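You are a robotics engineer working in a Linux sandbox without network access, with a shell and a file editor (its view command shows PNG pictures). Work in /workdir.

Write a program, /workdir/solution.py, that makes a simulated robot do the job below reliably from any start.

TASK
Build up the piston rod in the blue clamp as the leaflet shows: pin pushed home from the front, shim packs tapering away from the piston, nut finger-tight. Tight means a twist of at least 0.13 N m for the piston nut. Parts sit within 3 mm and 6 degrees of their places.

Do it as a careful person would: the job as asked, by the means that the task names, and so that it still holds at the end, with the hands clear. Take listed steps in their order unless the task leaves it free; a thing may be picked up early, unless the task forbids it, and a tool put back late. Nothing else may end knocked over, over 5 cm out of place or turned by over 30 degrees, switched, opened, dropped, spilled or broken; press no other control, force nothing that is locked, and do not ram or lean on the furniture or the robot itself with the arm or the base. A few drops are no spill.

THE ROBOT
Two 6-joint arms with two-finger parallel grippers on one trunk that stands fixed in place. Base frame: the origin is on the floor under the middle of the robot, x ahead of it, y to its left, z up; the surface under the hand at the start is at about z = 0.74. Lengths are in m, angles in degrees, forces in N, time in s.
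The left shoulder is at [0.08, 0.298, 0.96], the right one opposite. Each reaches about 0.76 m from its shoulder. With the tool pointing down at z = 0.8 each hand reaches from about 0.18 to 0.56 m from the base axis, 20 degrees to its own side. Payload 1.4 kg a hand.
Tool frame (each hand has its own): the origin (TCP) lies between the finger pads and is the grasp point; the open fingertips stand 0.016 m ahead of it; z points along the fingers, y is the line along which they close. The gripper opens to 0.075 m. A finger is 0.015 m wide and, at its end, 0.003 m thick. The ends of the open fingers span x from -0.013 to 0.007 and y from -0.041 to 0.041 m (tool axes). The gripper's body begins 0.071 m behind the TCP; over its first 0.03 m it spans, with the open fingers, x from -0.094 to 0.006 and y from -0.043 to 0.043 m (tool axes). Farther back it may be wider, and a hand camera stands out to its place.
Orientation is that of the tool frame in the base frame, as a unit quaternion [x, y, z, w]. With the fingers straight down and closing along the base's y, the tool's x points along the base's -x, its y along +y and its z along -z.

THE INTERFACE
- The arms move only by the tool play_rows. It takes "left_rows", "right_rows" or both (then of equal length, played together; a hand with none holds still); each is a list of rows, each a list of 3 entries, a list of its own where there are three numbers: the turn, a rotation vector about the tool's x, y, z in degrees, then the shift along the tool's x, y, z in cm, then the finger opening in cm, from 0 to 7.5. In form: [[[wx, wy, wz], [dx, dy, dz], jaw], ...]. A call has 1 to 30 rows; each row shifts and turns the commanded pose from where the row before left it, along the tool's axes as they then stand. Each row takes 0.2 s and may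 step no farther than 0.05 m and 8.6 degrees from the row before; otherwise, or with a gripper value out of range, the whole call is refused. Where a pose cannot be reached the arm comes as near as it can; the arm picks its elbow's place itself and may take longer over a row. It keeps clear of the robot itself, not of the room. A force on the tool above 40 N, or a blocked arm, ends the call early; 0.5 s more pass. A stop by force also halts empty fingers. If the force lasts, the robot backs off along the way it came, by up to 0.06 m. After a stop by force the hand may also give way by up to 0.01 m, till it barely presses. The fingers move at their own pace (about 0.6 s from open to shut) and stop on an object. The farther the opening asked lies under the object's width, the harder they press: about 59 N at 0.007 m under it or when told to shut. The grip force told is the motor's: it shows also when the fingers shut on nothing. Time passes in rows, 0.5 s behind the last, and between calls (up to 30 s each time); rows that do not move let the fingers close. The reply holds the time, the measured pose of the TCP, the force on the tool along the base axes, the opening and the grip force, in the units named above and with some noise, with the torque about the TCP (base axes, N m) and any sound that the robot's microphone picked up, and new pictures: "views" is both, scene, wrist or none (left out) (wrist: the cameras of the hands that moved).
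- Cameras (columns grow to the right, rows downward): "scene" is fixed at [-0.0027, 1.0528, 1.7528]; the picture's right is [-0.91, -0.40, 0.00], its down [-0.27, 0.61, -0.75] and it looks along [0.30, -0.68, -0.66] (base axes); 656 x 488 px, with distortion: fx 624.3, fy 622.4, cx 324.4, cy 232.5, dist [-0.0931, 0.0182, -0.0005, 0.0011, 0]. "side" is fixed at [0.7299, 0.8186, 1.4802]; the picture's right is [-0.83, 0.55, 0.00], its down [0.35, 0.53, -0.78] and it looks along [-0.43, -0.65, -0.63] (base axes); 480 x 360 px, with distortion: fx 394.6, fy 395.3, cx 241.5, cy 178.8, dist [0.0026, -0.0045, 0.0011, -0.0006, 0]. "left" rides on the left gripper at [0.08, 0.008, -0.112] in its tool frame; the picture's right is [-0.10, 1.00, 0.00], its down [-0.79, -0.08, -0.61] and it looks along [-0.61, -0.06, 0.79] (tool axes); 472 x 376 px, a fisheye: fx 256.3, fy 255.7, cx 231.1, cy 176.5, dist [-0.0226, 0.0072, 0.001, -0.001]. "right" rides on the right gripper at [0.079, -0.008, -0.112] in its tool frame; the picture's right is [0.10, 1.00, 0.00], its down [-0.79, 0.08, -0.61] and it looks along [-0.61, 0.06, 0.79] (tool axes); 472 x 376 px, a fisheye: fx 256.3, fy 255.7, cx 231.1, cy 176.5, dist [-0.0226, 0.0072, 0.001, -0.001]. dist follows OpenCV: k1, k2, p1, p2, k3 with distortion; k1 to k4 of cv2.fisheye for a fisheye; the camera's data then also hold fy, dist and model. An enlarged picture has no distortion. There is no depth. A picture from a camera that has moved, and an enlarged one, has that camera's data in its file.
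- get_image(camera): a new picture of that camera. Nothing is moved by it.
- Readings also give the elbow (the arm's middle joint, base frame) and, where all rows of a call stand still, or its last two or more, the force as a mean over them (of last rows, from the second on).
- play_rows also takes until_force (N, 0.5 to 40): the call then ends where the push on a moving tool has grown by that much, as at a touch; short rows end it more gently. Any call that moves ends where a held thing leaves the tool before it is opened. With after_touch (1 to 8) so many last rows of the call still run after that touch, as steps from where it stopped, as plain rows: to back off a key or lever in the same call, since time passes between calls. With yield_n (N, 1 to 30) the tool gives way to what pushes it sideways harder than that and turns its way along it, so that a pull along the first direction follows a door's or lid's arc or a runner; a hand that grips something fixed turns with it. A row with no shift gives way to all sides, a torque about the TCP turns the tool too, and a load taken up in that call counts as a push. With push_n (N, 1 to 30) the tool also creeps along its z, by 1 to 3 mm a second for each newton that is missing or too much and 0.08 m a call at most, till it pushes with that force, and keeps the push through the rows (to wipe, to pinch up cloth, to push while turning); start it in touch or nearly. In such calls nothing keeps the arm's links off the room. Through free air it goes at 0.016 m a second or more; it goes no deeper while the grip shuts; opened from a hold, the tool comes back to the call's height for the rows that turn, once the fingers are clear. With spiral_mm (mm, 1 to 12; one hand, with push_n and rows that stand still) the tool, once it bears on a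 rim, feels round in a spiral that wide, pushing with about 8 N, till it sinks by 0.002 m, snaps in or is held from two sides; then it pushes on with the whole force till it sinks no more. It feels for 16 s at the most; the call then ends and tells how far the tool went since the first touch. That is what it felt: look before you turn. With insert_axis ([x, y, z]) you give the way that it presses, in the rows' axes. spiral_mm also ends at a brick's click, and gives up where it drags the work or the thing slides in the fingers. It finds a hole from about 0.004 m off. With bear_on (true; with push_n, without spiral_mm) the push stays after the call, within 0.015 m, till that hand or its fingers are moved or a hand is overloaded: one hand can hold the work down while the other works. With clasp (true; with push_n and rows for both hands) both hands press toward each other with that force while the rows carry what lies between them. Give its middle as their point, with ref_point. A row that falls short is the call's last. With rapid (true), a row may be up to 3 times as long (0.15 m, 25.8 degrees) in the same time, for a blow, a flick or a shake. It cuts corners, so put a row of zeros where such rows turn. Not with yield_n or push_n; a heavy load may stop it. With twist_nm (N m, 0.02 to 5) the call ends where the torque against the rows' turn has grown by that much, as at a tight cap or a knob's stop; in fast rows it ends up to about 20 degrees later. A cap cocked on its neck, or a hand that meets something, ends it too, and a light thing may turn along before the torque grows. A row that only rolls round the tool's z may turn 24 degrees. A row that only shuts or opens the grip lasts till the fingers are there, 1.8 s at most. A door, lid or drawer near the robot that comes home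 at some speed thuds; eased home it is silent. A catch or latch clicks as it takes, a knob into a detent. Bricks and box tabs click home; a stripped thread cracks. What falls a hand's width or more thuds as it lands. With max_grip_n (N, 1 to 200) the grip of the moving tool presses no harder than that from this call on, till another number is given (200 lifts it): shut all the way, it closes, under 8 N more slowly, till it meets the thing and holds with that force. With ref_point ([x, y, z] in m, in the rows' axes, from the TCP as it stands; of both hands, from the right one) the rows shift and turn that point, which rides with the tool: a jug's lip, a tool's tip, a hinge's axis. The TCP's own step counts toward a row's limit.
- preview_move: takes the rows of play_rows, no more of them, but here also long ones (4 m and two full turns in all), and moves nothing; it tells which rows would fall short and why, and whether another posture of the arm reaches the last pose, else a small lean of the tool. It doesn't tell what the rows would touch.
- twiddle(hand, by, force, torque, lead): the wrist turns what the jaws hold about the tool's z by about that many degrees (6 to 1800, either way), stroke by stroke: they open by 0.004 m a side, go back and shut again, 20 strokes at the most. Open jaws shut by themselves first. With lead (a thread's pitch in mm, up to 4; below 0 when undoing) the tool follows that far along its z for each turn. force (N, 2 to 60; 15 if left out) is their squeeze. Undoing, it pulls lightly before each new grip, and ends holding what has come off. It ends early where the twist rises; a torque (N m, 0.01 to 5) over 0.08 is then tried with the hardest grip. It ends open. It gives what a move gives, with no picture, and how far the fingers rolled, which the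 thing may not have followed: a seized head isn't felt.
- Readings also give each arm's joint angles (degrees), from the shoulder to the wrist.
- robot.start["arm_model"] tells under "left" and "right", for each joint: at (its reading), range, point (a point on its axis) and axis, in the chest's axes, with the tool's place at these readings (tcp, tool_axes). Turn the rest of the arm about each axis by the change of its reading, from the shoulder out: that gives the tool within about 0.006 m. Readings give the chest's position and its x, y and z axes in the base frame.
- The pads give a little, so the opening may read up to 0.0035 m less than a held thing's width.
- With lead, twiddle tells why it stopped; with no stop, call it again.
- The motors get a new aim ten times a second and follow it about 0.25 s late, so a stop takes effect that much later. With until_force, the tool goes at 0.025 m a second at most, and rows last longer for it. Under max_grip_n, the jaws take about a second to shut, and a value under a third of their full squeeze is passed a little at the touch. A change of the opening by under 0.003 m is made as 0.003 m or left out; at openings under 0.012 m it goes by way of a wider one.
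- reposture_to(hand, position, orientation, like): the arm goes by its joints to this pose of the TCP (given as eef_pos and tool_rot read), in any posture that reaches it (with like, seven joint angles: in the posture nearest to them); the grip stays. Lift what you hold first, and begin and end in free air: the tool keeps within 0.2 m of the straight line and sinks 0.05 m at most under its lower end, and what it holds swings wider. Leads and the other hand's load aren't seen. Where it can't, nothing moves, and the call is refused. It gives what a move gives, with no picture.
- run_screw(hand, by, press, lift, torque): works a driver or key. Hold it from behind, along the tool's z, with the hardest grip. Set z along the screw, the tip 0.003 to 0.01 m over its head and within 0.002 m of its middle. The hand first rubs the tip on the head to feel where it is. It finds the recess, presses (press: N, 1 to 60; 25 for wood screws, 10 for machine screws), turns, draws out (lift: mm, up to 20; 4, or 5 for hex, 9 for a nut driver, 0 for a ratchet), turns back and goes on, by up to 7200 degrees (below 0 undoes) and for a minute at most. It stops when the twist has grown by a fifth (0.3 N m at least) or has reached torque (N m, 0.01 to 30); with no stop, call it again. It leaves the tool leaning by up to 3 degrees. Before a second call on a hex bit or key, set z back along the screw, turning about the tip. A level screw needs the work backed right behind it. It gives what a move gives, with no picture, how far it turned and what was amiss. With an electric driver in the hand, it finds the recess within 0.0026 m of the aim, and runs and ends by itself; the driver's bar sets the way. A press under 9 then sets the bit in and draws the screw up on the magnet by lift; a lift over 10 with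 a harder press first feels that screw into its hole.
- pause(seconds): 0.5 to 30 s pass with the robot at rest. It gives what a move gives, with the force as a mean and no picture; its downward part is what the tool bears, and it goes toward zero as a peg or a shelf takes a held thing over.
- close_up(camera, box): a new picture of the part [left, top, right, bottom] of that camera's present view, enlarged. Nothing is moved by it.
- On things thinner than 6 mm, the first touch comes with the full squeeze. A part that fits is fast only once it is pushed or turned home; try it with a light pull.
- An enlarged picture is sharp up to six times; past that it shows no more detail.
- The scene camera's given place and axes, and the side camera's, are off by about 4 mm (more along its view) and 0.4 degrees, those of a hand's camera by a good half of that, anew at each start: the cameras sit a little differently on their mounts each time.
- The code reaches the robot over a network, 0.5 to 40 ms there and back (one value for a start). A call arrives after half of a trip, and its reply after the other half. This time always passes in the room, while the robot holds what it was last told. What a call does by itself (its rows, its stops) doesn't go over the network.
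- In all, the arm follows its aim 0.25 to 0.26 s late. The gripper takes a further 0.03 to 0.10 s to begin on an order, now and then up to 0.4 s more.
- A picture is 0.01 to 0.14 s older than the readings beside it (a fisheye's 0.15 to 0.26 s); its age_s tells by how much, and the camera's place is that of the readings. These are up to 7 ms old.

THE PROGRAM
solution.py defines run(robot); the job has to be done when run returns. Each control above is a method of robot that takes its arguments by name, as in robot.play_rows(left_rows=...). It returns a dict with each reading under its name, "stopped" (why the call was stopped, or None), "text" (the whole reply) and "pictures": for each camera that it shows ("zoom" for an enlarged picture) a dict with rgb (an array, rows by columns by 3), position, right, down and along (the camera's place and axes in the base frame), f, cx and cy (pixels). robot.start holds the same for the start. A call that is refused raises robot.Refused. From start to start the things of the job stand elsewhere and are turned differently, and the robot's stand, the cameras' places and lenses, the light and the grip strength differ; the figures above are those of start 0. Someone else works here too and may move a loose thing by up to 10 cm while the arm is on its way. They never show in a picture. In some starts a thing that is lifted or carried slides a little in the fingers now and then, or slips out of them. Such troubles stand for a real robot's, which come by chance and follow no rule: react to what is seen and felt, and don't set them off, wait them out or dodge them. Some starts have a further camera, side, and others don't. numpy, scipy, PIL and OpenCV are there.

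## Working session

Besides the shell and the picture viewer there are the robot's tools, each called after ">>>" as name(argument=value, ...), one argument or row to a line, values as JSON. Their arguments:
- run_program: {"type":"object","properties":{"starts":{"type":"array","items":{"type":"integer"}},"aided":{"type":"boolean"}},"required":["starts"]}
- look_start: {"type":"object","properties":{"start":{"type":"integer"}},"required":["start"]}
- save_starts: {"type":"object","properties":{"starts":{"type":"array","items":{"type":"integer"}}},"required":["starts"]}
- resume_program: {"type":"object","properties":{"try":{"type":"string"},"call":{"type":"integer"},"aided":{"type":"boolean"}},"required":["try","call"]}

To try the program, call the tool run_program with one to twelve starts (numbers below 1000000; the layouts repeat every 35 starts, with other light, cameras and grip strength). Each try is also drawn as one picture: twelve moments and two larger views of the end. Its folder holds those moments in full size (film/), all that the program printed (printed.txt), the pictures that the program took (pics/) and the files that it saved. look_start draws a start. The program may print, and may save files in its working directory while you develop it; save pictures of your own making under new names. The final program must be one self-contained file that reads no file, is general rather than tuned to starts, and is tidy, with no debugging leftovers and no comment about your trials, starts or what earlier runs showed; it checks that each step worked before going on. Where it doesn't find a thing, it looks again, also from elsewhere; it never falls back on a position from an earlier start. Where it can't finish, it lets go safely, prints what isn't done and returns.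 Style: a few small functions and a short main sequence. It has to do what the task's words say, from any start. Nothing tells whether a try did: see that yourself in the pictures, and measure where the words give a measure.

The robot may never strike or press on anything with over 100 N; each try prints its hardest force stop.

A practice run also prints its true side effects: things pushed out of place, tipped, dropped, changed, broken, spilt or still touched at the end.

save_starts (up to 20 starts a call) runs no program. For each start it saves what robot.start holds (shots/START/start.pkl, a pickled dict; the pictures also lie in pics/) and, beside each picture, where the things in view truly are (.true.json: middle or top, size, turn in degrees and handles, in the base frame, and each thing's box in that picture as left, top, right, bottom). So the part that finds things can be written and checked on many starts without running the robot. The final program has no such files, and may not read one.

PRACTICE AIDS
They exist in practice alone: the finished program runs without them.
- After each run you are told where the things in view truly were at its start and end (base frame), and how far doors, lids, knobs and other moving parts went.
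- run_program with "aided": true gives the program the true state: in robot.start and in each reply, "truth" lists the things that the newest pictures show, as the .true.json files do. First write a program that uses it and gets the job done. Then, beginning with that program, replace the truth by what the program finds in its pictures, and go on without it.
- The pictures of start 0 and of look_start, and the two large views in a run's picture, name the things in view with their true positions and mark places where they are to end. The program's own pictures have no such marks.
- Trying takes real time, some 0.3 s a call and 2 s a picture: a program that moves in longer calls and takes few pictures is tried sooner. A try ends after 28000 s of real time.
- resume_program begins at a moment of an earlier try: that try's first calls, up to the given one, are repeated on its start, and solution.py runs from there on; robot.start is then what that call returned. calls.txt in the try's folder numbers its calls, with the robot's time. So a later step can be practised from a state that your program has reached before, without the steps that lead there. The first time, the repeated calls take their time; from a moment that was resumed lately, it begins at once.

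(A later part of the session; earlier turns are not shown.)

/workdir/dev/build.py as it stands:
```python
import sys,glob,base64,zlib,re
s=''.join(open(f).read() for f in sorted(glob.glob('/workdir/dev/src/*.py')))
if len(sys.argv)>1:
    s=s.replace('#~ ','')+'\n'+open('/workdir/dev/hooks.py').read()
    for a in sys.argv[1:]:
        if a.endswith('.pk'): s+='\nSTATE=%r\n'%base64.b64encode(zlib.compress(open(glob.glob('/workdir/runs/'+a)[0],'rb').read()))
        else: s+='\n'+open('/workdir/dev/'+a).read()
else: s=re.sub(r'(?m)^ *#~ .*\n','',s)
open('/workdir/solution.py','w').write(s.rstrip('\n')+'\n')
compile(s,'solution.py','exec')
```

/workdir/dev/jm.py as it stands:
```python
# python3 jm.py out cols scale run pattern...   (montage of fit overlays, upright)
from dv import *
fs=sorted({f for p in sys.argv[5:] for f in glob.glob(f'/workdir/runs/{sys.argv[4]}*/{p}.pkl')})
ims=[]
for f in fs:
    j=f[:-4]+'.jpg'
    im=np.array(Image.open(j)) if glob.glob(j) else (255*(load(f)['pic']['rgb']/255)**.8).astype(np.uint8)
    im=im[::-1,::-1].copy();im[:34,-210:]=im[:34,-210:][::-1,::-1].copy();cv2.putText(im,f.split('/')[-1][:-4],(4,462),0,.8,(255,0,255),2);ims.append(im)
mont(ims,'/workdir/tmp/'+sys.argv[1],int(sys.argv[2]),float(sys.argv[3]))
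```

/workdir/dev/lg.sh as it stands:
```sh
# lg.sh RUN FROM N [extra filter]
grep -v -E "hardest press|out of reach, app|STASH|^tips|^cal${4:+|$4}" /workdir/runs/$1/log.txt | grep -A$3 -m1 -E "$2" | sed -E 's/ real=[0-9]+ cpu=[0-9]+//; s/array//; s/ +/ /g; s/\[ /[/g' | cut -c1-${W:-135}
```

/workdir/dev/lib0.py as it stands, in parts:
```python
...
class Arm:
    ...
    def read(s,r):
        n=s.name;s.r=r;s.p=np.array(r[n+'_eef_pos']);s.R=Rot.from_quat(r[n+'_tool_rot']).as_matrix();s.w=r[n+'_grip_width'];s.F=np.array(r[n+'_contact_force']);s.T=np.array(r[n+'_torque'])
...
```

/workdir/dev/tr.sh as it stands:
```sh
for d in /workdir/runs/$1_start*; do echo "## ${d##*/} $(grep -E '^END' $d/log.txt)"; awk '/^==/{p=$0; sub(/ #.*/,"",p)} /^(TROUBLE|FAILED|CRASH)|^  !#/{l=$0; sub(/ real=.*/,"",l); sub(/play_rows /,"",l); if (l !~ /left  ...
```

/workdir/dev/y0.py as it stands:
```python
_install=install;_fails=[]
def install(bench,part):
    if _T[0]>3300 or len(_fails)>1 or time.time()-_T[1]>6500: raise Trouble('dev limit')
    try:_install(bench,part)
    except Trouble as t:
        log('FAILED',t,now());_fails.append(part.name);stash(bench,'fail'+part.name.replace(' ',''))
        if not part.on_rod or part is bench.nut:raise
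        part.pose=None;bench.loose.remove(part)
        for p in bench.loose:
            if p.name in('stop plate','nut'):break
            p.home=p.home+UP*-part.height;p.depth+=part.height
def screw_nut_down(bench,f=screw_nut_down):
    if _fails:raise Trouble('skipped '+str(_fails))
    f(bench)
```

```bash
cd /workdir; for s in 45 46 47 48 50 52 53 54 72; do echo -n "$s: "; grep -E "^ nut |tight h|^pin gap|^END" runs/041_start$s/log.txt | awk '/^ nut/{ if(t)printf "[%s w%s] ",t,w; t=""; match($0,/\[[^]]*\]/); s=substr($0,RSTART+1,RLENGTH-2); n=split(s,a," "); printf "h%s ",a[n]} /tight h/{t=t" "$7; w=$NF} /^pin gap/{if(t){n=split(t,b," "); printf "[%d steps ..%s %s %s %s w%s] ",n,b[n-3],b[n-2],b[n-1],b[n],w; t=""; printf "pin %s ",$3}} /^END/{print $3,$4}' | cut -c1-200; done; grep -B3 -A12 "tight h" runs/041_start46/log.txt | tail -24 | sed -E 's/ +/ /g' | cut -c1-130
```

```text
45: h6.7 h-0.8 [12 steps ..0.34 0.37 0.36 0.60 w0.016] pin 0.8 t=1257 real=3801
46: h6.9 h-0.1 [16 steps ..0.36 0.38 0.36 0.60 w0.0163] pin -1.4 t=1227 real=3633
47: h7.3 h-0.3 [11 steps ..0.27 0.31 0.32 0.59 w0.0159] pin -0.7 t=1157 real=3041
48: h7.4 h-0.3 [16 steps ..0.37 0.35 0.36 0.46 w0.0162] pin 0.3 t=1246 real=3562
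50: h7.3 h0.6 [14 steps ..0.31 0.29 0.33 0.39 w0.0159] pin -0.9 t=1254 real=3672
52: h6.5 h-0.6 [12 steps ..0.27 0.32 0.37 0.48 w0.016] pin 0.6 t=1482 real=3660
53: h7.2 h-0. [15 steps ..0.30 0.31 0.38 0.38 w0.0161] pin -0.2 t=1220 real=3408
54: h6.4 h-0.8 [12 steps ..0.32 0.29 0.30 0.40 w0.016] pin -2.1 t=1268 real=3273
72: h6.3 h-0.5 [12 steps ..0.23 0.28 0.30 0.54 w0.0159] pin 1.8 t=1478 real=3770
 !#1143 play_rows {'rapid': True, 'twist_nm': 0.12} STOP stopped in row 3 (right hand): the torque grew by the amount asked; the c
 stroke stopped in row 3 (right hand): the torque grew by the amount -0.11 #1143 err [ 7.1 -8.6 2.1] rot [ 0.4 -0.2 114.5] F [-0.7
 nut [-0.4 1.7 -0.1][ 0.5 -1.1 54.5] 0.85 #1148 t=1195 real=3362 cpu=98
 tight h 20.5 lag 0.7 twist 0.04 0.03 [ 1.2 -1.1 -0.2] 0.016
 tight h 16.5 lag 0.8 twist 0.19 0.19 [1.1 0.9 1.7] 0.016
 tight h 14.5 lag 0.8 twist 0.16 0.16 [ 0.3 -0.4 1.2] 0.016
 tight h 12.5 lag 1.1 twist 0.19 0.18 [-0.1 -1.5 0.5] 0.016
 tight h 10.5 lag 1.1 twist 0.18 0.17 [-0.2 -1.6 -0.6] 0.016
 tight h 8.5 lag 1.1 twist 0.33 0.31 [-1.3 -2.9 0.7] 0.016
 tight h 6.5 lag 1.4 twist 0.21 0.2 [ 0.3 -1.9 1. ] 0.016
 tight h 4.5 lag 1.4 twist 0.25 0.24 [-0.2 -2. -0.5] 0.016
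 tight h 2.5 lag 1.6 twist 0.26 0.25 [-1.1 -1.3 -0.6] 0.016
 tight h 0.5 lag 1.2 twist 0.35 0.33 [-1.6 -2.7 0.2] 0.016
 tight h -1.5 lag 1.9 twist 0.27 0.26 [-0.2 -1. -0.8] 0.016
 tight h -3.5 lag 1.6 twist 0.33 0.32 [ 0.9 -0.8 0.2] 0.016
 tight h -5.5 lag 1.1 twist 0.36 0.34 [-0.1 -2.1 -0.1] 0.016
 tight h -7.5 lag 1.8 twist 0.38 0.36 [ 1.2 -2.2 -0.9] 0.016
 tight h -9.5 lag 1.3 twist 0.36 0.34 [ 0. -2.8 0.1] 0.016
 tight h -11.5 lag 1.5 twist 0.60 0.59 [-0.3 -1.9 -1.5] 0.0163
 mark [-2.1 -2.3 1.1][ 0.4 -0.1 0.2] 0.56
 seat [ 1.4 -0.3 -0. ][ 0. -0.7 0.2] 0.82
pin gap -1.4 #1175 t=1222 real=3629 cpu=99
END #1176 t=1227 real=3633 cpu=100
```

```bash
cd /workdir; python3 dev/build.py y0.py; python3 -c "import ast;ast.parse(open('solution.py').read())"; python3 -m pyflakes solution.py 2>&1 | head; cp -r dev/src dev/src_042
```

```text
python3.13: No module named pyflakes
```

>>> run_program(
  starts=[56,57,58,59,60,61,62,63,64,65,66,67],
)

```text
start 56: the program ran to its end; ended at 1322 s after 1281 calls; force stops 0; side effects: none; picture: runs/042_start56/film.png
truly, at the start (base frame, m): eyed piston rod middle [0.647, 0.311, 0.852], turned -97.0 degrees; clamp pin middle [0.636, 0.212, 0.772], turned -97.0 degrees; bump washer middle [0.537, -0.196, 0.763], turned -70.0 degrees; bump rubber middle [0.375, 0.408, 0.755], turned 168.0 degrees; end cover middle [0.645, 0.078, 0.746], turned -124.0 degrees; seal head middle [0.516, 0.431, 0.751], turned -35.0 degrees; rod seal middle [0.346, 0.041, 0.744], turned 107.0 degrees; seal keeper middle [0.426, -0.312, 0.763], turned -70.0 degrees; top-out spring middle [0.493, 0.243, 0.755], turned 46.0 degrees; spring collar middle [0.545, 0.287, 0.744], turned -95.0 degrees; stop plate middle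 [0.518, -0.356, 0.764], turned -70.0 degrees; small shim pack middle [0.561, -0.264, 0.763], turned -70.0 degrees; large shim pack middle [0.45, -0.38, 0.763], turned -70.0 degrees; banded piston middle [0.374, 0.13, 0.747], turned 129.0 degrees; large shim pack middle [0.494, -0.288, 0.763], turned -70.0 degrees; medium shim pack middle [0.401, -0.245, 0.763], turned -70.0 degrees
truly, at the end (base frame, m): eyed piston rod middle [0.53, -0.02, 0.876], turned -92.0 degrees; clamp pin middle [0.518, -0.02, 0.788], turned -90.0 degrees; bump washer middle [0.53, -0.02, 0.811], turned -34.0 degrees; bump rubber middle [0.53, -0.02, 0.828], turned 116.0 degrees; end cover middle [0.53, -0.02, 0.849], turned -139.0 degrees; seal head middle [0.53, -0.02, 0.866], turned -87.0 degrees; rod seal middle [0.53, -0.02, 0.877], turned 112.0 degrees; seal keeper middle [0.53, -0.02, 0.883], turned -50.0 degrees; top-out spring middle [0.53, -0.02, 0.899], turned 17.0 degrees; spring collar middle [0.53, -0.02, 0.919], turned -129.0 degrees; stop plate middle [0.53, -0.02, 0.936], turned -33.0 degrees; small shim pack middle [0.53, -0.02, 0.939], turned -33.0 degrees; large shim pack middle [0.53, -0.02, 0.941], turned -28.0 degrees; banded piston middle [0.53, -0.02, 0.949], turned 124.0 degrees; large shim pack middle [0.53, -0.02, 0.957], turned -33.0 degrees; medium shim pack middle [0.53, -0.02, 0.959], turned -47.0 degrees

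start 57: the program ran to its end; ended at 1124 s after 1088 calls; force stops 0; side effects: none; picture: runs/042_start57/film.png
truly, at the start (base frame, m): eyed piston rod middle [0.401, 0.19, 0.852], turned -96.0 degrees; clamp pin middle [0.392, 0.091, 0.772], turned -96.0 degrees; bump washer middle [0.448, -0.314, 0.763], turned -113.0 degrees; bump rubber middle [0.331, -0.094, 0.755], turned 95.0 degrees; end cover middle [0.272, -0.169, 0.746], turned 91.0 degrees; seal head middle [0.264, -0.08, 0.751], turned -147.0 degrees; rod seal middle [0.263, 0.366, 0.744], turned -69.0 degrees; seal keeper middle [0.288, -0.324, 0.763], turned -113.0 degrees; top-out spring middle [0.358, -0.147, 0.755], turned -123.0 degrees; spring collar middle [0.276, 0.245, 0.744], turned -138.0 degrees; stop plate middle [0.326, -0.419, 0.764], turned -113.0 degrees; small shim pack middle [0.42, -0.38, 0.763], turned -113.0 degrees; large shim pack middle [0.26, -0.39, 0.763], turned -113.0 degrees; banded piston middle [0.293, 0.137, 0.747], turned 175.0 degrees; large shim pack middle [0.354, -0.352, 0.763], turned -113.0 degrees; medium shim pack middle [0.316, -0.258, 0.763], turned -113.0 degrees
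truly, at the end (base frame, m): eyed piston rod middle [0.43, -0.07, 0.876], turned -92.0 degrees; clamp pin middle [0.418, -0.07, 0.788], turned -89.0 degrees; bump washer middle [0.43, -0.07, 0.811], turned -80.0 degrees; bump rubber middle [0.43, -0.07, 0.828], turned 92.0 degrees; end cover middle [0.43, -0.07, 0.849], turned 110.0 degrees; seal head middle [0.43, -0.07, 0.866], turned -121.0 degrees; rod seal middle [0.43, -0.07, 0.877], turned 164.0 degrees; seal keeper middle [0.43, -0.07, 0.883], turned -80.0 degrees; top-out spring middle [0.43, -0.07, 0.899], turned -121.0 degrees; spring collar middle [0.43, -0.07, 0.919], turned 172.0 degrees; stop plate middle [0.43, -0.07, 0.936], turned -31.0 degrees; small shim pack middle [0.43, -0.07, 0.939], turned -91.0 degrees; large shim pack middle [0.43, -0.07, 0.941], turned -10.0 degrees; banded piston middle [0.43, -0.07, 0.949], turned 141.0 degrees; large shim pack middle [0.43, -0.07, 0.957], turned -85.0 degrees; medium shim pack middle [0.43, -0.07, 0.959], turned -96.0 degrees

start 58: the program ran to its end; ended at 1220 s after 1123 calls; force stops 0; side effects: none; picture: runs/042_start58/film.png
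truly, at the start (base frame, m): eyed piston rod middle [0.49, 0.364, 0.852], turned -118.0 degrees; clamp pin middle [0.444, 0.275, 0.772], turned -118.0 degrees; bump washer middle [0.453, -0.197, 0.763], turned -99.0 degrees; bump rubber middle [0.299, 0.121, 0.755], turned 163.0 degrees; end cover middle [0.487, 0.543, 0.746], turned 164.0 degrees; seal head middle [0.244, 0.529, 0.751], turned 64.0 degrees; rod seal middle [0.349, 0.466, 0.744], turned 163.0 degrees; seal keeper middle [0.3, -0.246, 0.763], turned -99.0 degrees; top-out spring middle [0.479, 0.173, 0.755], turned -57.0 degrees; spring collar middle [0.279, 0.308, 0.744], turned -125.0 degrees; stop plate middle [0.36, -0.329, 0.764], turned -99.0 degrees; small shim pack middle [0.442, -0.268, 0.763], turned -99.0 degrees; large shim pack middle [0.289, -0.317, 0.763], turned -99.0 degrees; banded piston middle [0.274, 0.2, 0.747], turned -86.0 degrees; large shim pack middle [0.371, -0.257, 0.763], turned -99.0 degrees; medium shim pack middle [0.311, -0.175, 0.763], turned -99.0 degrees
truly, at the end (base frame, m): eyed piston rod middle [0.43, 0.03, 0.876], turned -92.0 degrees; clamp pin middle [0.418, 0.03, 0.788], turned -90.0 degrees; bump washer middle [0.43, 0.03, 0.811], turned -84.0 degrees; bump rubber middle [0.43, 0.03, 0.828], turned 153.0 degrees; end cover middle [0.43, 0.03, 0.849], turned 104.0 degrees; seal head middle [0.43, 0.03, 0.866], turned -53.0 degrees; rod seal middle [0.43, 0.03, 0.877], turned 96.0 degrees; seal keeper middle [0.43, 0.03, 0.883], turned -69.0 degrees; top-out spring middle [0.43, 0.03, 0.899], turned -74.0 degrees; spring collar middle [0.43, 0.03, 0.919], turned -158.0 degrees; stop plate middle [0.43, 0.03, 0.936], turned -82.0 degrees; small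 shim pack middle [0.43, 0.03, 0.939], turned -73.0 degrees; large shim pack middle [0.43, 0.03, 0.941], turned -66.0 degrees; banded piston middle [0.43, 0.03, 0.949], turned -113.0 degrees; large shim pack middle [0.43, 0.03, 0.957], turned -77.0 degrees; medium shim pack middle [0.43, 0.03, 0.959], turned -77.0 degrees

start 59: the program ran to its end; ended at 1692 s after 1516 calls; force stops 0; side effects: none; picture: runs/042_start59/film.png
truly, at the start (base frame, m): eyed piston rod middle [0.56, 0.272, 0.852], turned -74.0 degrees; clamp pin middle [0.589, 0.177, 0.772], turned -74.0 degrees; bump washer middle [0.566, -0.221, 0.763], turned -80.0 degrees; bump rubber middle [0.42, 0.423, 0.755], turned -159.0 degrees; end cover middle [0.375, 0.009, 0.746], turned -164.0 degrees; seal head middle [0.589, 0.021, 0.751], turned -59.0 degrees; rod seal middle [0.289, -0.144, 0.744], turned 125.0 degrees; seal keeper middle [0.437, -0.317, 0.763], turned -80.0 degrees; top-out spring middle [0.376, -0.139, 0.755], turned -132.0 degrees; spring collar middle [0.345, 0.294, 0.744], turned -165.0 degrees; stop plate middle [0.52, -0.375, 0.764], turned -80.0 degrees; small shim pack middle [0.578, -0.292, 0.763], turned -80.0 degrees; large shim pack middle [0.449, -0.388, 0.763], turned -80.0 degrees; banded piston middle [0.454, 0.232, 0.747], turned -113.0 degrees; large shim pack middle [0.508, -0.304, 0.763], turned -80.0 degrees; medium shim pack middle [0.424, -0.246, 0.763], turned -80.0 degrees
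truly, at the end (base frame, m): eyed piston rod middle [0.48, -0.02, 0.876], turned -92.0 degrees; clamp pin middle [0.467, -0.02, 0.788], turned -90.0 degrees; bump washer middle [0.48, -0.02, 0.811], turned -28.0 degrees; bump rubber middle [0.48, -0.02, 0.828], turned 147.0 degrees; end cover middle [0.48, -0.02, 0.849], turned -159.0 degrees; seal head middle [0.48, -0.02, 0.866], turned -50.0 degrees; rod seal middle [0.48, -0.02, 0.877], turned 149.0 degrees; seal keeper middle [0.48, -0.02, 0.883], turned -45.0 degrees; top-out spring middle [0.48, -0.02, 0.899], turned -116.0 degrees; spring collar middle [0.48, -0.02, 0.919], turned -174.0 degrees; stop plate middle [0.48, -0.02, 0.936], turned -30.0 degrees; small shim pack middle [0.48, -0.02, 0.939], turned 52.0 degrees; large shim pack middle [0.48, -0.02, 0.941], turned -17.0 degrees; banded piston middle [0.48, -0.02, 0.949], turned -141.0 degrees; large shim pack middle [0.48, -0.02, 0.957], turned -3.0 degrees; medium shim pack middle [0.48, -0.02, 0.959], turned -44.0 degrees

start 60: the program ran to its end; ended at 1074 s after 1060 calls; force stops 0; side effects: none; picture: runs/042_start60/film.png
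truly, at the start (base frame, m): eyed piston rod middle [0.551, 0.404, 0.852], turned -76.0 degrees; clamp pin middle [0.576, 0.308, 0.772], turned -76.0 degrees; bump washer middle [0.504, -0.105, 0.763], turned -114.0 degrees; bump rubber middle [0.523, 0.601, 0.755], turned 153.0 degrees; end cover middle [0.626, 0.018, 0.746], turned 166.0 degrees; seal head middle [0.373, 0.197, 0.751], turned -117.0 degrees; rod seal middle [0.353, 0.44, 0.744], turned 163.0 degrees; seal keeper middle [0.343, -0.113, 0.763], turned -114.0 degrees; top-out spring middle [0.369, 0.045, 0.755], turned -6.0 degrees; spring collar middle [0.456, 0.524, 0.744], turned 23.0 degrees; stop plate middle [0.38, -0.207, 0.764], turned -114.0 degrees; small shim pack middle [0.475, -0.171, 0.763], turned -114.0 degrees; large shim pack middle [0.314, -0.178, 0.763], turned -114.0 degrees; banded piston middle [0.437, 0.316, 0.747], turned -170.0 degrees; large shim pack middle [0.409, -0.142, 0.763], turned -114.0 degrees; medium shim pack middle [0.372, -0.047, 0.763], turned -114.0 degrees
truly, at the end (base frame, m): eyed piston rod middle [0.48, 0.13, 0.876], turned -92.0 degrees; clamp pin middle [0.469, 0.13, 0.788], turned -89.0 degrees; bump washer middle [0.48, 0.13, 0.811], turned -86.0 degrees; bump rubber middle [0.48, 0.13, 0.828], turned 96.0 degrees; end cover middle [0.48, 0.13, 0.849], turned 139.0 degrees; seal head middle [0.48, 0.13, 0.866], turned -122.0 degrees; rod seal middle [0.48, 0.13, 0.877], turned 118.0 degrees; seal keeper middle [0.48, 0.13, 0.883], turned -81.0 degrees; top-out spring middle [0.48, 0.13, 0.899], turned 9.0 degrees; spring collar middle [0.48, 0.13, 0.919], turned -32.0 degrees; stop plate middle [0.48, 0.13, 0.936], turned -76.0 degrees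; small shim pack middle [0.48, 0.13, 0.939], turned -75.0 degrees; large shim pack middle [0.48, 0.13, 0.941], turned -75.0 degrees; banded piston middle [0.48, 0.13, 0.949], turned 155.0 degrees; large shim pack middle [0.48, 0.13, 0.957], turned -85.0 degrees; medium shim pack middle [0.48, 0.13, 0.959], turned -90.0 degrees

start 61: the program ran to its end; ended at 1530 s after 1278 calls; force stops 0; side effects: none; picture: runs/042_start61/film.png
truly, at the start (base frame, m): eyed piston rod middle [0.572, 0.405, 0.852], turned -100.0 degrees; clamp pin middle [0.556, 0.306, 0.772], turned -100.0 degrees; bump washer middle [0.535, -0.112, 0.763], turned -98.0 degrees; bump rubber middle [0.33, 0.438, 0.755], turned -144.0 degrees; end cover middle [0.328, 0.077, 0.746], turned 42.0 degrees; seal head middle [0.377, 0.191, 0.751], turned 151.0 degrees; rod seal middle [0.587, 0.033, 0.744], turned -89.0 degrees; seal keeper middle [0.382, -0.162, 0.763], turned -98.0 degrees; top-out spring middle [0.628, 0.015, 0.755], turned -180.0 degrees; spring collar middle [0.476, 0.516, 0.744], turned 32.0 degrees; stop plate middle [0.443, -0.244, 0.764], turned -98.0 degrees; small shim pack middle [0.525, -0.183, 0.763], turned -98.0 degrees; large shim pack middle [0.372, -0.233, 0.763], turned -98.0 degrees; banded piston middle [0.403, 0.292, 0.747], turned -25.0 degrees; large shim pack middle [0.453, -0.173, 0.763], turned -98.0 degrees; medium shim pack middle [0.393, -0.091, 0.763], turned -98.0 degrees
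truly, at the end (base frame, m): eyed piston rod middle [0.48, 0.08, 0.876], turned -92.0 degrees; clamp pin middle [0.468, 0.08, 0.788], turned -91.0 degrees; bump washer middle [0.48, 0.08, 0.811], turned -87.0 degrees; bump rubber middle [0.48, 0.08, 0.828], turned 106.0 degrees; end cover middle [0.48, 0.08, 0.849], turned 29.0 degrees; seal head middle [0.48, 0.08, 0.866], turned 141.0 degrees; rod seal middle [0.48, 0.08, 0.877], turned -80.0 degrees; seal keeper middle [0.48, 0.08, 0.883], turned -62.0 degrees; top-out spring middle [0.48, 0.08, 0.899], turned -159.0 degrees; spring collar middle [0.48, 0.08, 0.919], turned -26.0 degrees; stop plate middle [0.48, 0.08, 0.936], turned -76.0 degrees; small shim pack middle [0.48, 0.08, 0.939], turned -82.0 degrees; large shim pack middle [0.48, 0.08, 0.941], turned -70.0 degrees; banded piston middle [0.48, 0.08, 0.949], turned -55.0 degrees; large shim pack middle [0.48, 0.08, 0.957], turned -78.0 degrees; medium shim pack middle [0.48, 0.08, 0.959], turned -80.0 degrees

start 62: the program ran to its end; ended at 1177 s after 1097 calls; force stops 0; side effects: none; picture: runs/042_start62/film.png
truly, at the start (base frame, m): eyed piston rod middle [0.585, 0.378, 0.852], turned -106.0 degrees; clamp pin middle [0.559, 0.281, 0.772], turned -106.0 degrees; bump washer middle [0.6, -0.179, 0.763], turned -113.0 degrees; bump rubber middle [0.3, 0.416, 0.755], turned 109.0 degrees; end cover middle [0.3, -0.113, 0.746], turned -33.0 degrees; seal head middle [0.437, 0.19, 0.751], turned -4.0 degrees; rod seal middle [0.349, 0.103, 0.744], turned -18.0 degrees; seal keeper middle [0.44, -0.19, 0.763], turned -113.0 degrees; top-out spring middle [0.326, 0.487, 0.755], turned 60.0 degrees; spring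 collar middle [0.307, 0.162, 0.744], turned 58.0 degrees; stop plate middle [0.478, -0.284, 0.764], turned -113.0 degrees; small shim pack middle [0.572, -0.245, 0.763], turned -113.0 degrees; large shim pack middle [0.412, -0.256, 0.763], turned -113.0 degrees; banded piston middle [0.331, 0.244, 0.747], turned -120.0 degrees; large shim pack middle [0.506, -0.218, 0.763], turned -113.0 degrees; medium shim pack middle [0.467, -0.123, 0.763], turned -113.0 degrees
truly, at the end (base frame, m): eyed piston rod middle [0.48, 0.03, 0.876], turned -92.0 degrees; clamp pin middle [0.468, 0.03, 0.788], turned -91.0 degrees; bump washer middle [0.48, 0.03, 0.811], turned -90.0 degrees; bump rubber middle [0.48, 0.03, 0.828], turned 17.0 degrees; end cover middle [0.48, 0.03, 0.849], turned -7.0 degrees; seal head middle [0.48, 0.03, 0.866], turned -21.0 degrees; rod seal middle [0.48, 0.03, 0.877], turned -35.0 degrees; seal keeper middle [0.48, 0.03, 0.883], turned -95.0 degrees; top-out spring middle [0.479, 0.03, 0.899], turned -21.0 degrees; spring collar middle [0.48, 0.03, 0.919], turned 30.0 degrees; stop plate middle [0.48, 0.03, 0.936], turned -89.0 degrees; small shim pack middle [0.48, 0.03, 0.939], turned -83.0 degrees; large shim pack middle [0.48, 0.03, 0.941], turned -83.0 degrees; banded piston middle [0.48, 0.03, 0.949], turned -150.0 degrees; large shim pack middle [0.48, 0.03, 0.957], turned -88.0 degrees; medium shim pack middle [0.48, 0.03, 0.959], turned -103.0 degrees

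start 63: the program ran to its end; ended at 1129 s after 1052 calls; force stops 0; side effects: none; picture: runs/042_start63/film.png
truly, at the start (base frame, m): eyed piston rod middle [0.545, 0.37, 0.852], turned -106.0 degrees; clamp pin middle [0.519, 0.273, 0.772], turned -106.0 degrees; bump washer middle [0.523, -0.131, 0.763], turned -85.0 degrees; bump rubber middle [0.596, 0.143, 0.755], turned 120.0 degrees; end cover middle [0.295, 0.047, 0.746], turned 1.0 degrees; seal head middle [0.28, 0.284, 0.751], turned 40.0 degrees; rod seal middle [0.419, 0.401, 0.744], turned 144.0 degrees; seal keeper middle [0.386, -0.215, 0.763], turned -85.0 degrees; top-out spring middle [0.286, 0.109, 0.755], turned 135.0 degrees; spring collar middle [0.489, 0.141, 0.744], turned -157.0 degrees; stop plate middle [0.464, -0.281, 0.764], turned -85.0 degrees; small shim pack middle [0.529, -0.203, 0.763], turned -85.0 degrees; large shim pack middle [0.392, -0.287, 0.763], turned -85.0 degrees; banded piston middle [0.356, 0.233, 0.747], turned -110.0 degrees; large shim pack middle [0.458, -0.209, 0.763], turned -85.0 degrees; medium shim pack middle [0.38, -0.144, 0.763], turned -85.0 degrees
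truly, at the end (base frame, m): eyed piston rod middle [0.48, 0.03, 0.876], turned -92.0 degrees; clamp pin middle [0.467, 0.03, 0.788], turned -91.0 degrees; bump washer middle [0.48, 0.03, 0.811], turned -85.0 degrees; bump rubber middle [0.48, 0.03, 0.828], turned 103.0 degrees; end cover middle [0.48, 0.03, 0.849], turned -29.0 degrees; seal head middle [0.48, 0.03, 0.866], turned 7.0 degrees; rod seal middle [0.48, 0.03, 0.877], turned 97.0 degrees; seal keeper middle [0.48, 0.03, 0.883], turned -62.0 degrees; top-out spring middle [0.48, 0.03, 0.899], turned 101.0 degrees; spring collar middle [0.48, 0.03, 0.919], turned -130.0 degrees; stop plate middle [0.48, 0.03, 0.936], turned -48.0 degrees; small shim pack middle [0.48, 0.03, 0.939], turned -90.0 degrees; large shim pack middle [0.48, 0.03, 0.941], turned -49.0 degrees; banded piston middle [0.48, 0.03, 0.949], turned -133.0 degrees; large shim pack middle [0.48, 0.03, 0.957], turned -69.0 degrees; medium shim pack middle [0.48, 0.03, 0.959], turned -67.0 degrees

start 64: the program ran to its end; ended at 913 s after 606 calls; force stops 0; side effects: none; picture: runs/042_start64/film.png
truly, at the start (base frame, m): eyed piston rod middle [0.594, 0.456, 0.852], turned -98.0 degrees; clamp pin middle [0.582, 0.357, 0.772], turned -98.0 degrees; bump washer middle [0.555, 0.007, 0.763], turned -83.0 degrees; bump rubber middle [0.441, 0.49, 0.755], turned -92.0 degrees; end cover middle [0.331, 0.561, 0.746], turned -161.0 degrees; seal head middle [0.413, 0.264, 0.751], turned 135.0 degrees; rod seal middle [0.484, 0.302, 0.744], turned 23.0 degrees; seal keeper middle [0.422, -0.083, 0.763], turned -83.0 degrees; top-out spring middle [0.61, 0.204, 0.755], turned 76.0 degrees; spring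 collar middle [0.332, 0.479, 0.744], turned 119.0 degrees; stop plate middle [0.502, -0.145, 0.764], turned -83.0 degrees; small shim pack middle [0.564, -0.064, 0.763], turned -83.0 degrees; large shim pack middle [0.431, -0.154, 0.763], turned -83.0 degrees; banded piston middle [0.344, 0.365, 0.747], turned -97.0 degrees; large shim pack middle [0.493, -0.074, 0.763], turned -83.0 degrees; medium shim pack middle [0.412, -0.012, 0.763], turned -83.0 degrees
truly, at the end (base frame, m): eyed piston rod middle [0.493, 0.449, 0.748], turned -89.0 degrees; clamp pin middle [0.307, 0.099, 0.751], turned -27.0 degrees; bump washer middle [0.555, 0.007, 0.763], turned -83.0 degrees; bump rubber middle [0.441, 0.49, 0.755], turned -92.0 degrees; end cover middle [0.331, 0.561, 0.746], turned -161.0 degrees; seal head middle [0.413, 0.264, 0.751], turned 135.0 degrees; rod seal middle [0.484, 0.302, 0.744], turned 23.0 degrees; seal keeper middle [0.422, -0.083, 0.763], turned -83.0 degrees; top-out spring middle [0.609, 0.183, 0.755], turned 83.0 degrees; spring collar middle [0.332, 0.479, 0.744], turned 119.0 degrees; stop plate middle [0.502, -0.145, 0.764], turned -83.0 degrees; small shim pack middle [0.564, -0.064, 0.763], turned -83.0 degrees; large shim pack middle [0.431, -0.154, 0.763], turned -83.0 degrees; banded piston middle [0.344, 0.365, 0.747], turned -97.0 degrees; large shim pack middle [0.493, -0.074, 0.763], turned -83.0 degrees; medium shim pack middle [0.412, -0.012, 0.763], turned -83.0 degrees
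Not done: rod: it is no longer where it was | still loose: rod, pin, bump washer, bump rubber, end cover, seal head, rod seal, seal keeper, spring, spring collar, stop plate, small blue shims, large blue shims, piston, large silver shims, medium silver shims, small silver shims, nut washer, nut

start 65: the program ran to its end; ended at 1412 s after 1360 calls; force stops 0; side effects: none; picture: runs/042_start65/film.png
truly, at the start (base frame, m): eyed piston rod middle [0.59, 0.45, 0.852], turned -90.0 degrees; clamp pin middle [0.591, 0.35, 0.772], turned -90.0 degrees; bump washer middle [0.566, -0.07, 0.763], turned -75.0 degrees; bump rubber middle [0.341, 0.206, 0.755], turned 55.0 degrees; end cover middle [0.317, 0.359, 0.746], turned 74.0 degrees; seal head middle [0.502, 0.509, 0.751], turned -178.0 degrees; rod seal middle [0.424, 0.286, 0.744], turned -125.0 degrees; seal keeper middle [0.446, -0.178, 0.763], turned -75.0 degrees; top-out spring middle [0.603, 0.233, 0.755], turned -40.0 degrees; spring collar middle [0.63, 0.542, 0.744], turned -144.0 degrees; stop plate middle [0.535, -0.228, 0.764], turned -75.0 degrees; small shim pack middle [0.585, -0.14, 0.763], turned -75.0 degrees; large shim pack middle [0.465, -0.247, 0.763], turned -75.0 degrees; banded piston middle [0.429, 0.347, 0.747], turned -117.0 degrees; large shim pack middle [0.516, -0.159, 0.763], turned -75.0 degrees; medium shim pack middle [0.427, -0.108, 0.763], turned -75.0 degrees
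truly, at the end (base frame, m): eyed piston rod middle [0.53, 0.13, 0.876], turned -92.0 degrees; clamp pin middle [0.518, 0.13, 0.788], turned -89.0 degrees; bump washer middle [0.53, 0.13, 0.811], turned -58.0 degrees; bump rubber middle [0.53, 0.13, 0.828], turned 85.0 degrees; end cover middle [0.53, 0.13, 0.849], turned 9.0 degrees; seal head middle [0.53, 0.13, 0.866], turned 136.0 degrees; rod seal middle [0.53, 0.13, 0.877], turned -135.0 degrees; seal keeper middle [0.53, 0.13, 0.883], turned -55.0 degrees; top-out spring middle [0.529, 0.13, 0.899], turned -56.0 degrees; spring collar middle [0.53, 0.13, 0.919], turned -159.0 degrees; stop plate middle [0.53, 0.13, 0.936], turned -21.0 degrees; small shim pack middle [0.53, 0.13, 0.939], turned -55.0 degrees; large shim pack middle [0.53, 0.13, 0.941], turned -41.0 degrees; banded piston middle [0.53, 0.13, 0.949], turned -146.0 degrees; large shim pack middle [0.53, 0.13, 0.957], turned -51.0 degrees; medium shim pack middle [0.53, 0.13, 0.959], turned -50.0 degrees

start 66: the program ran to its end; ended at 1269 s after 1128 calls; force stops 0; side effects: none; picture: runs/042_start66/film.png
truly, at the start (base frame, m): eyed piston rod middle [0.497, 0.303, 0.852], turned -73.0 degrees; clamp pin middle [0.526, 0.207, 0.772], turned -73.0 degrees; bump washer middle [0.501, -0.26, 0.763], turned -100.0 degrees; bump rubber middle [0.277, 0.27, 0.755], turned -166.0 degrees; end cover middle [0.526, -0.145, 0.746], turned 179.0 degrees; seal head middle [0.385, 0.448, 0.751], turned -65.0 degrees; rod seal middle [0.271, 0.039, 0.744], turned -80.0 degrees; seal keeper middle [0.346, -0.306, 0.763], turned -100.0 degrees; top-out spring middle [0.301, -0.107, 0.755], turned 60.0 degrees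; spring collar middle [0.291, 0.125, 0.744], turned -68.0 degrees; stop plate middle [0.405, -0.389, 0.764], turned -100.0 degrees; small shim pack middle [0.488, -0.331, 0.763], turned -100.0 degrees; large shim pack middle [0.334, -0.377, 0.763], turned -100.0 degrees; banded piston middle [0.268, 0.184, 0.747], turned -83.0 degrees; large shim pack middle [0.417, -0.318, 0.763], turned -100.0 degrees; medium shim pack middle [0.359, -0.235, 0.763], turned -100.0 degrees
truly, at the end (base frame, m): eyed piston rod middle [0.43, -0.02, 0.876], turned -92.0 degrees; clamp pin middle [0.418, -0.02, 0.788], turned -91.0 degrees; bump washer middle [0.43, -0.02, 0.811], turned -79.0 degrees; bump rubber middle [0.43, -0.02, 0.828], turned 158.0 degrees; end cover middle [0.43, -0.02, 0.849], turned -155.0 degrees; seal head middle [0.43, -0.02, 0.866], turned -132.0 degrees; rod seal middle [0.43, -0.02, 0.877], turned -112.0 degrees; seal keeper middle [0.43, -0.02, 0.883], turned -33.0 degrees; top-out spring middle [0.43, -0.02, 0.899], turned 77.0 degrees; spring collar middle [0.43, -0.02, 0.919], turned -91.0 degrees; stop plate middle [0.43, -0.02, 0.936], turned -30.0 degrees; small shim pack middle [0.43, -0.02, 0.939], turned -79.0 degrees; large shim pack middle [0.43, -0.02, 0.941], turned -28.0 degrees; banded piston middle [0.43, -0.02, 0.949], turned -126.0 degrees; large shim pack middle [0.43, -0.02, 0.957], turned -80.0 degrees; medium shim pack middle [0.43, -0.02, 0.959], turned -82.0 degrees

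start 67: the program ran to its end; ended at 1122 s after 1034 calls; force stops 0; side effects: none; picture: runs/042_start67/film.png
truly, at the start (base frame, m): eyed piston rod middle [0.438, 0.318, 0.852], turned -69.0 degrees; clamp pin middle [0.475, 0.225, 0.772], turned -69.0 degrees; bump washer middle [0.434, -0.154, 0.763], turned -82.0 degrees; bump rubber middle [0.61, 0.279, 0.755], turned -16.0 degrees; end cover middle [0.248, 0.231, 0.746], turned -21.0 degrees; seal head middle [0.403, 0.463, 0.751], turned -111.0 degrees; rod seal middle [0.522, -0.034, 0.744], turned -55.0 degrees; seal keeper middle [0.302, -0.245, 0.763], turned -82.0 degrees; top-out spring middle [0.336, 0.025, 0.755], turned -6.0 degrees; spring collar middle [0.304, 0.39, 0.744], turned -9.0 degrees; stop plate middle [0.384, -0.306, 0.764], turned -82.0 degrees; small shim pack middle [0.445, -0.225, 0.763], turned -82.0 degrees; large shim pack middle [0.312, -0.316, 0.763], turned -82.0 degrees; banded piston middle [0.32, 0.214, 0.747], turned -86.0 degrees; large shim pack middle [0.373, -0.235, 0.763], turned -82.0 degrees; medium shim pack middle [0.292, -0.174, 0.763], turned -82.0 degrees
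truly, at the end (base frame, m): eyed piston rod middle [0.43, 0.03, 0.876], turned -92.0 degrees; clamp pin middle [0.419, 0.03, 0.788], turned -89.0 degrees; bump washer middle [0.43, 0.03, 0.811], turned -90.0 degrees; bump rubber middle [0.43, 0.03, 0.828], turned -15.0 degrees; end cover middle [0.43, 0.03, 0.849], turned -63.0 degrees; seal head middle [0.43, 0.03, 0.866], turned -175.0 degrees; rod seal middle [0.43, 0.03, 0.877], turned -46.0 degrees; seal keeper middle [0.43, 0.03, 0.883], turned -63.0 degrees; top-out spring middle [0.43, 0.031, 0.899], turned -16.0 degrees; spring collar middle [0.43, 0.03, 0.919], turned -108.0 degrees; stop plate middle [0.43, 0.03, 0.936], turned -20.0 degrees; small shim pack middle [0.43, 0.03, 0.939], turned -66.0 degrees; large shim pack middle [0.43, 0.03, 0.941], turned -62.0 degrees; banded piston middle [0.43, 0.03, 0.949], turned -112.0 degrees; large shim pack middle [0.43, 0.03, 0.957], turned -62.0 degrees; medium shim pack middle [0.43, 0.03, 0.959], turned -59.0 degrees
```

```bash
cd /workdir; bash dev/tr.sh 042 | cut -c1-130; grep -c REJECT runs/042_*/log.txt | tr '\n' ' '
```

```text
## 042_start56 END #1281 t=1321 real=3056 cpu=102
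## 042_start57 END #1088 t=1123 real=2511 cpu=97
## 042_start58 END #1123 t=1220 real=2694 cpu=120
  == end cover 0: TROUBLE it is no longer where it was #330 t=357
## 042_start59 END #1516 t=1691 real=3243 cpu=208
  == small blue shims 0: TROUBLE it slipped out of the fingers #715 t=711
  == small blue shims 1: TROUBLE the grip missed it #829 t=846
  == small blue shims 2: TROUBLE the grip missed it #935 t=975
  == small blue shims 3: TROUBLE it is no longer where it was #993 t=1050
  == piston 0: TROUBLE it slipped out of the fingers #1160 t=1244
## 042_start60 END #1060 t=1073 real=2651 cpu=105
## 042_start61 END #1278 t=1530 real=3087 cpu=226
  == bump rubber 0: TROUBLE it is no longer where it was #252 t=273
  == rod seal 0: TROUBLE it does not sit right #520 t=571
## 042_start62 END #1097 t=1177 real=2625 cpu=107
## 042_start63 END #1052 t=1128 real=2907 cpu=101
## 042_start64 END #606 t=913 real=1441 cpu=447
  == rod 0: TROUBLE it sits askew in the fingers #134 t=165
  == rod 1: TROUBLE it is no longer where it was #197 t=265
  == rod 2: TROUBLE it is no longer where it was #248 t=346
  == rod 3: TROUBLE it is no longer where it was #299 t=427
  == rod 4: TROUBLE it is no longer where it was #350 t=507
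  == rod 5: TROUBLE it is no longer where it was #401 t=587
  == rod 6: TROUBLE it is no longer where it was #452 t=667
  == rod 7: TROUBLE it is no longer where it was #503 t=748
  == rod 8: TROUBLE it is no longer where it was #554 t=828
  == rod 9: TROUBLE it is no longer where it was #605 t=908
  == rod 9: FAILED rod: it is no longer where it was #605 t=908
## 042_start65 END #1360 t=1411 real=3793 cpu=130
  == bump washer 0:   !#289 {'max_grip_n': 200} STOP None ['heard: thud']
  == rod seal 0: TROUBLE it is no longer where it was #439 t=443
  == small silver shims 0: TROUBLE it caught on its way in #1059 t=1046
## 042_start66 END #1128 t=1269 real=2734 cpu=139
  == spring collar 0: TROUBLE it slipped out of the fingers #593 t=629
## 042_start67 END #1034 t=1121 real=2503 cpu=105
runs/042_start56/log.txt:0 runs/042_start57/log.txt:0 runs/042_start58/log.txt:0 runs/042_start59/log.txt:0 runs/042_start60/log.txt:1 runs/042_start61/log.txt:2 runs/042_start62/log.txt:2 runs/042_start63/log.txt:1 runs/042_start64/log.txt:0 runs/042_start65/log.txt:0 runs/042_start66/log.txt:1 runs/042_start67/log.txt:1 
```

```bash
cd /workdir; W=140 bash dev/lg.sh 042_start64 '== rod 0' 75 '^  look'
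```

```text
== rod 0 #102 t=107
 plan left lean 57 57 [17. 39. 108. -25. 0. -0.] [-32. 31. 104. 4. 44. -39.] [0.5834 0.4574 0.8234] [0.5216 0.1288 0.8734]
 sight [0.7 1.8 1.5][0.5 0.2 -1.1] 0.66 col 0.0
 sight [0.2 1. -0. ][0. -0.2 0.1] 0.63 col 0.0
 grip #112 err [0.3 0.6 -0.3] rot [-0. -0.2 0.1] F [-0.4 0.1 1.6] w 0.0133 51.1
 narrow [-0.7 2.3 -0.7][-1.7 0.2 0.4] 0.12 wide [0.3 -9.3 5. ][-7.2 21.2 0.1] 0.22
 in hand [-0.7 2.3 -0.7][-1.7 0.2 0.4] 0.12
 narrow [0.6 -0.9 0.1][1.4 -0.6 -1.9] 0.13 wide [-4.5 6.5 -1.3][-4.4 7.7 -1.1] 0.17
 in hand [0.6 -0.9 -15.9][1.4 -0.6 -1.9] 0.13
 narrow [-0.1 1.7 1. ][-1.6 -0.1 -0.8] 0.13 wide [-0.8 8.6 -6.3][6.5 -18.3 0.3] 0.29
 in hand [-0.8 8.6 -38.3][6.5 -18.3 0.3] 0.29
 narrow [0.1 -1.4 -0.9][1. 0.1 0.1] 0.1 wide [-5.5 8.2 2.5][0.1 0.5 0.7] 0.37
 in hand [-5.5 8.2 -45.5][0.1 0.5 0.7] 0.37
TROUBLE it sits askew in the fingers #134 t=165
== rod 1 #134 t=165
 down #144 err [-2.7 -1.4 55.1] rot [-0. -2.4 -0.3] F [-0.6 -0.8 1.3] w 0.0119 50.8
survey #194 t=230 missing [] {'pin': [0.292, 0.119, 0.772], 'spring': [0.607, 0.187, 0.74]}
 plan right lean 57 57 [36. 37. 105. 2. 48. -47.] [45. 49. 76. -1. -9. 6.] [0.3802 0.0605 0.8234] [0.5222 0.1277 0.8734]
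 sight [-1. -0.9 16.7][0.5 0.5 -0.6] 0.17 col 0.0
TROUBLE it is no longer where it was #197 t=265
== rod 2 #197 t=265
survey #245 t=311 missing [] {}
 plan right lean 57 57 [36. 37. 105. 2. 48. -47.] [45. 49. 76. -2. -9. 6.] [0.3812 0.0609 0.8234] [0.5222 0.1277 0.8734]
 sight [-4.6 -8.6 5.9][0.4 0.2 13.5] 0.09 col 0.0
TROUBLE it is no longer where it was #248 t=346
== rod 3 #248 t=346
survey #296 t=391 missing [] {}
 plan right lean 57 57 [37. 37. 107. 2. 48. -47.] [44. 49. 77. -2. -6. 4.] [0.3735 0.0605 0.8234] [0.5224 0.1274 0.8734]
 sight [-10.4 -7.4 9.3][0.4 0. 0.3] 0.13 col 0.0
TROUBLE it is no longer where it was #299 t=427
== rod 4 #299 t=427
survey #347 t=472 missing [] {}
 plan right lean 57 57 [46. 26. 132. -34. 11. -7.] [50. 57. 60. 16. -35. 27.] [0.3579 0.0492 0.8234] [0.5209 0.1311 0.8734]
 sight [2.4 0.1 16.7][-0.1 -0.1 5.3] 0.28 col 0.0
TROUBLE it is no longer where it was #350 t=507
== rod 5 #350 t=507
survey #398 t=552 missing [] {}
 plan right lean 57 57 [36. 37. 105. 2. 48. -47.] [45. 49. 76. -2. -8. 5.] [0.3805 0.0611 0.8234] [0.5222 0.1276 0.8734]
 sight [4. -1.1 11.5][-0.2 -0.1 2.4] 0.09 col 0.0
TROUBLE it is no longer where it was #401 t=587
== rod 6 #401 t=587
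survey #449 t=632 missing [] {}
 plan right lean 57 57 [36. 37. 106. 2. 48. -47.] [44. 49. 77. -2. -7. 5.] [0.3793 0.0587 0.8234] [0.5223 0.1275 0.8734]
 sight [7.4 4.8 16.7][-0.3 -0.2 1.5] 0.14 col 0.0
TROUBLE it is no longer where it was #452 t=667
== rod 7 #452 t=667
survey #500 t=713 missing [] {}
 plan right lean 57 57 [36. 37. 106. 2. 48. -47.] [45. 49. 76. -2. -8. 5.] [0.3801 0.0598 0.8234] [0.5222 0.1276 0.8734]
 sight [1.8 -1.3 9.3][-0.1 -0.1 -4.9] 0.08 col 0.0
TROUBLE it is no longer where it was #503 t=748
== rod 8 #503 t=748
survey #551 t=793 missing [] {}
 plan right lean 57 57 [36. 37. 106. 2. 48. -47.] [45. 49. 76. -2. -8. 5.] [0.3799 0.0597 0.8234] [0.5223 0.1276 0.8734]
 sight [0.6 -3.7 8.5][-0. -0.1 2. ] 0.11 col 0.0
TROUBLE it is no longer where it was #554 t=828
== rod 9 #554 t=828
survey #602 t=873 missing [] {}
 plan right lean 57 57 [36. 36. 107. 2. 49. -47.] [44. 49. 77. -3. -4. 2.] [0.3716 0.0585 0.8235] [0.5226 0.1272 0.8734]
 sight [7.1 -10.8 9. ][-0.2 0. 2.6] 0.17 col 0.0
TROUBLE it is no longer where it was #605 t=908
FAILED rod: it is no longer where it was #605 t=908
END #606 t=913
```

```bash
cd /workdir; grep -E "^#(11[2-9]|1[234][0-9]) " runs/042_start64/verbose.txt | sed -E 's/ +/ /g; s/\[ /[/g; s/rod_[a-z]+ //' | cut -c1-140; cd dev; python3 jm.py a.jpg 4 .6 042_start64 '01[0-4]*rod_*'
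```

```text
#112 l cmd [0. 0. 0.] went [0.7 0.4 0.4] lead [1.3 0.1 -0.6] F [-0.4 0.1 1.6] w 0.0133 51.1 T [0. 0.07 0.02]
#113 l cmd [-0. -0. 5.] went [-0.2 -0.2 0.5] lead [1.4 0.3 3.9] F [-0.5 -0.1 -1. ] w 0.0133 51.2 T [0.09 -0.04 0.02]
#114 l cmd [0.2 0.2 5. ] went [-1.3 0.1 0.6] lead [2.9 0.4 8.3] F [1.3 -0.8 -3.2] w 0.0133 50.7 T [0.04 -0.11 0.02]
#115 l cmd [1.5 0.1 5. ] went [-0.3 -0.2 0.3] lead [4.7 0.7 13.1] F [1.6 1.1 -1.9] w 0.0133 50.7 T [0.06 -0.09 0.01]
#116 l cmd [1.8 0.3 5. ] went [-1. -0.6 0. ] lead [7.5 1.6 18.1] F [1. -0.1 -2.9] w 0.0133 50.8 T [-0.03 -0.05 0.03]
#117 l cmd [2.8 0.9 5. ] went [0.1 0.8 0.7] lead [10.2 1.7 22.5] F [1.5 0.6 -4. ] w 0.0133 51.1 T [0.07 0.03 0.04]
#118 l cmd [2.7 0.1 5.1] went [4. -0.8 12.4] lead [8.8 2.6 15.1] F [-0.7 -0.3 -0.5] w 0.0143 0.4 T [0. 0.01 0.04]
#119 l cmd [-1.4 0.9 5. ] went [-0.7 0.6 0.4] lead [8.2 2.9 19.7] F [0.9 0.2 -3.7] w 0.0133 51.0 T [0.02 -0.11 -0.01]
#120 l cmd [-0.7 0.3 5. ] went [-1.8 -0.6 1.5] lead [9.3 3.8 23.2] F [1.5 0.6 -4.4] w 0.0133 51.0 T [0.01 -0.1 0.01]
#121 l cmd [1.1 0.9 3.7] went [-1.1 0.5 1.6] lead [11.5 4.1 25.3] F [0.2 0.1 -4.2] w 0.0133 51.2 T [0.03 -0.11 0.02]
#122 l cmd [2.2 0.4 2.1] went [0.8 -1.5 -0.1] lead [13. 6. 27.4] F [-1.3 -0.3 -3.5] w 0.0133 51.0 T [0. -0.04 -0.04]
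#123 l cmd [1.4 1.9 2.2] went [-0.1 2.2 1. ] lead [14.5 5.7 28.6] F [1.4 0.1 -2.2] w 0.0133 50.8 T [0.02 0.03 0.02]
#124 l cmd [1.5 -0.3 1.2] went [0.1 0. 0.2] lead [15.9 5.4 29.6] F [-0.4 -0.5 -3.1] w 0.0133 50.8 T [-0.01 0. -0.02]
#125 l cmd [0. 0. 30.] went [10.6 3. 47.4] lead [5.3 2.4 12.2] F [1.3 0.4 -1.7] w 0.0115 51.2 T [0.07 0.01 -0.01]
#126 l cmd [-82.1 -339.3 46.6] went [-81.7 -248.7 76.5] lead [4.9 -88.3 -17.8] F [3.2 10.1 0. ] w 0.0133 50.8 T [1.99 -0.54 0.13]
#135 l cmd [67.7 333.1 -85.1] went [82.2 240.8 -86.6] lead [-9. 5.4 -16.2] F [0.5 -0.8 2.8] w 0.0123 50.6 T [-0.24 0.14 -0.04]
#136 l cmd [-8.9 5.4 -32.2] went [10.7 5.7 -0.8] lead [-28.6 5.2 -47.6] F [0.1 -2.5 7.2] w 0.0123 50.9 T [-0.35 0.15 0.05]
#137 l cmd [16.4 0.2 26.3] went [0.2 2.1 0.7] lead [-12.4 3.3 -22. ] F [-2.2 -0.9 1.9] w 0.0119 50.6 T [-0.08 -0.03 0.03]
#138 l cmd [-18.8 -2.5 -3. ] went [-10.9 -2.4 0.5] lead [-20.3 3.2 -25.5] F [1.4 -1.8 3.3] w 0.0119 51.1 T [-0.15 -0.11 0.01]
#139 l cmd [-9.7 -0.6 -3. ] went [-10. -1.2 -0.6] lead [-20. 3.7 -27.9] F [2.1 -0.8 2.8] w 0.0119 50.9 T [-0.16 -0.07 -0.02]
#140 l cmd [0.4 0.3 0. ] went [0.1 -0.2 -0.2] lead [-19.7 4.2 -27.7] F [1.3 0. 2.9] w 0.0119 51.1 T [-0.2 -0.08 0.03]
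#141 l cmd [0. 0. 0.] went [-1.4 -0.3 -0.6] lead [-18.3 4.5 -27.1] F [-0.2 -1.1 3.7] w 0.0119 50.4 T [-0.17 -0.03 -0.03]
#142 l cmd [1.5 1.1 0. ] went [0.2 0.1 0.1] lead [-17. 5.5 -27.2] F [-0.9 -0.7 2.3] w 0.0119 50.8 T [-0.15 -0.13 0.02]
#143 l cmd [0. 0. 0.] went [-0.4 0.3 -0.2] lead [-16.6 5.2 -27. ] F [-1.6 -1. 4.9] w 0.0119 51.1 T [-0.22 0.05 -0.03]
#144 l cmd [1.2 0.4 3. ] went [-0.3 -0.1 0.1] lead [-15.1 5.6 -24.1] F [-0.6 -0.8 1.3] w 0.0119 50.8 T [-0.13 -0.1 0.02]
#145 l cmd [0. 0. 0.] went [-9.5 4.9 -10.8] lead [-5.6 0.7 -13.3] F [0.1 0.6 0.6] w 0.0322 0.3 T [0.01 -0.03 0. ]
#146 l cmd [-38.1 -12.3 40. ] went [-42.3 -13.1 24. ] lead [-1.4 1.6 2.7] F [1.8 0. -0.5] w 0.0318 0.0 T [0.01 0.01 -0.04]
#147 l cmd [-310.4 -26.8 132.3] went [-311.4 -30.3 135.4] lead [-0.3 5.1 -0.3] F [1.1 -0.2 1.2] w 0.0318 0.0 T [0.03 -0.02 0.05]
#148 l cmd [-7.1 7.2 12.4] went [-7.3 7.3 11.9] lead [-0.1 5. 0.1] F [-0.4 0. -0.8] w 0.0745 0.1 T [0.04 0.01 0.02]
```

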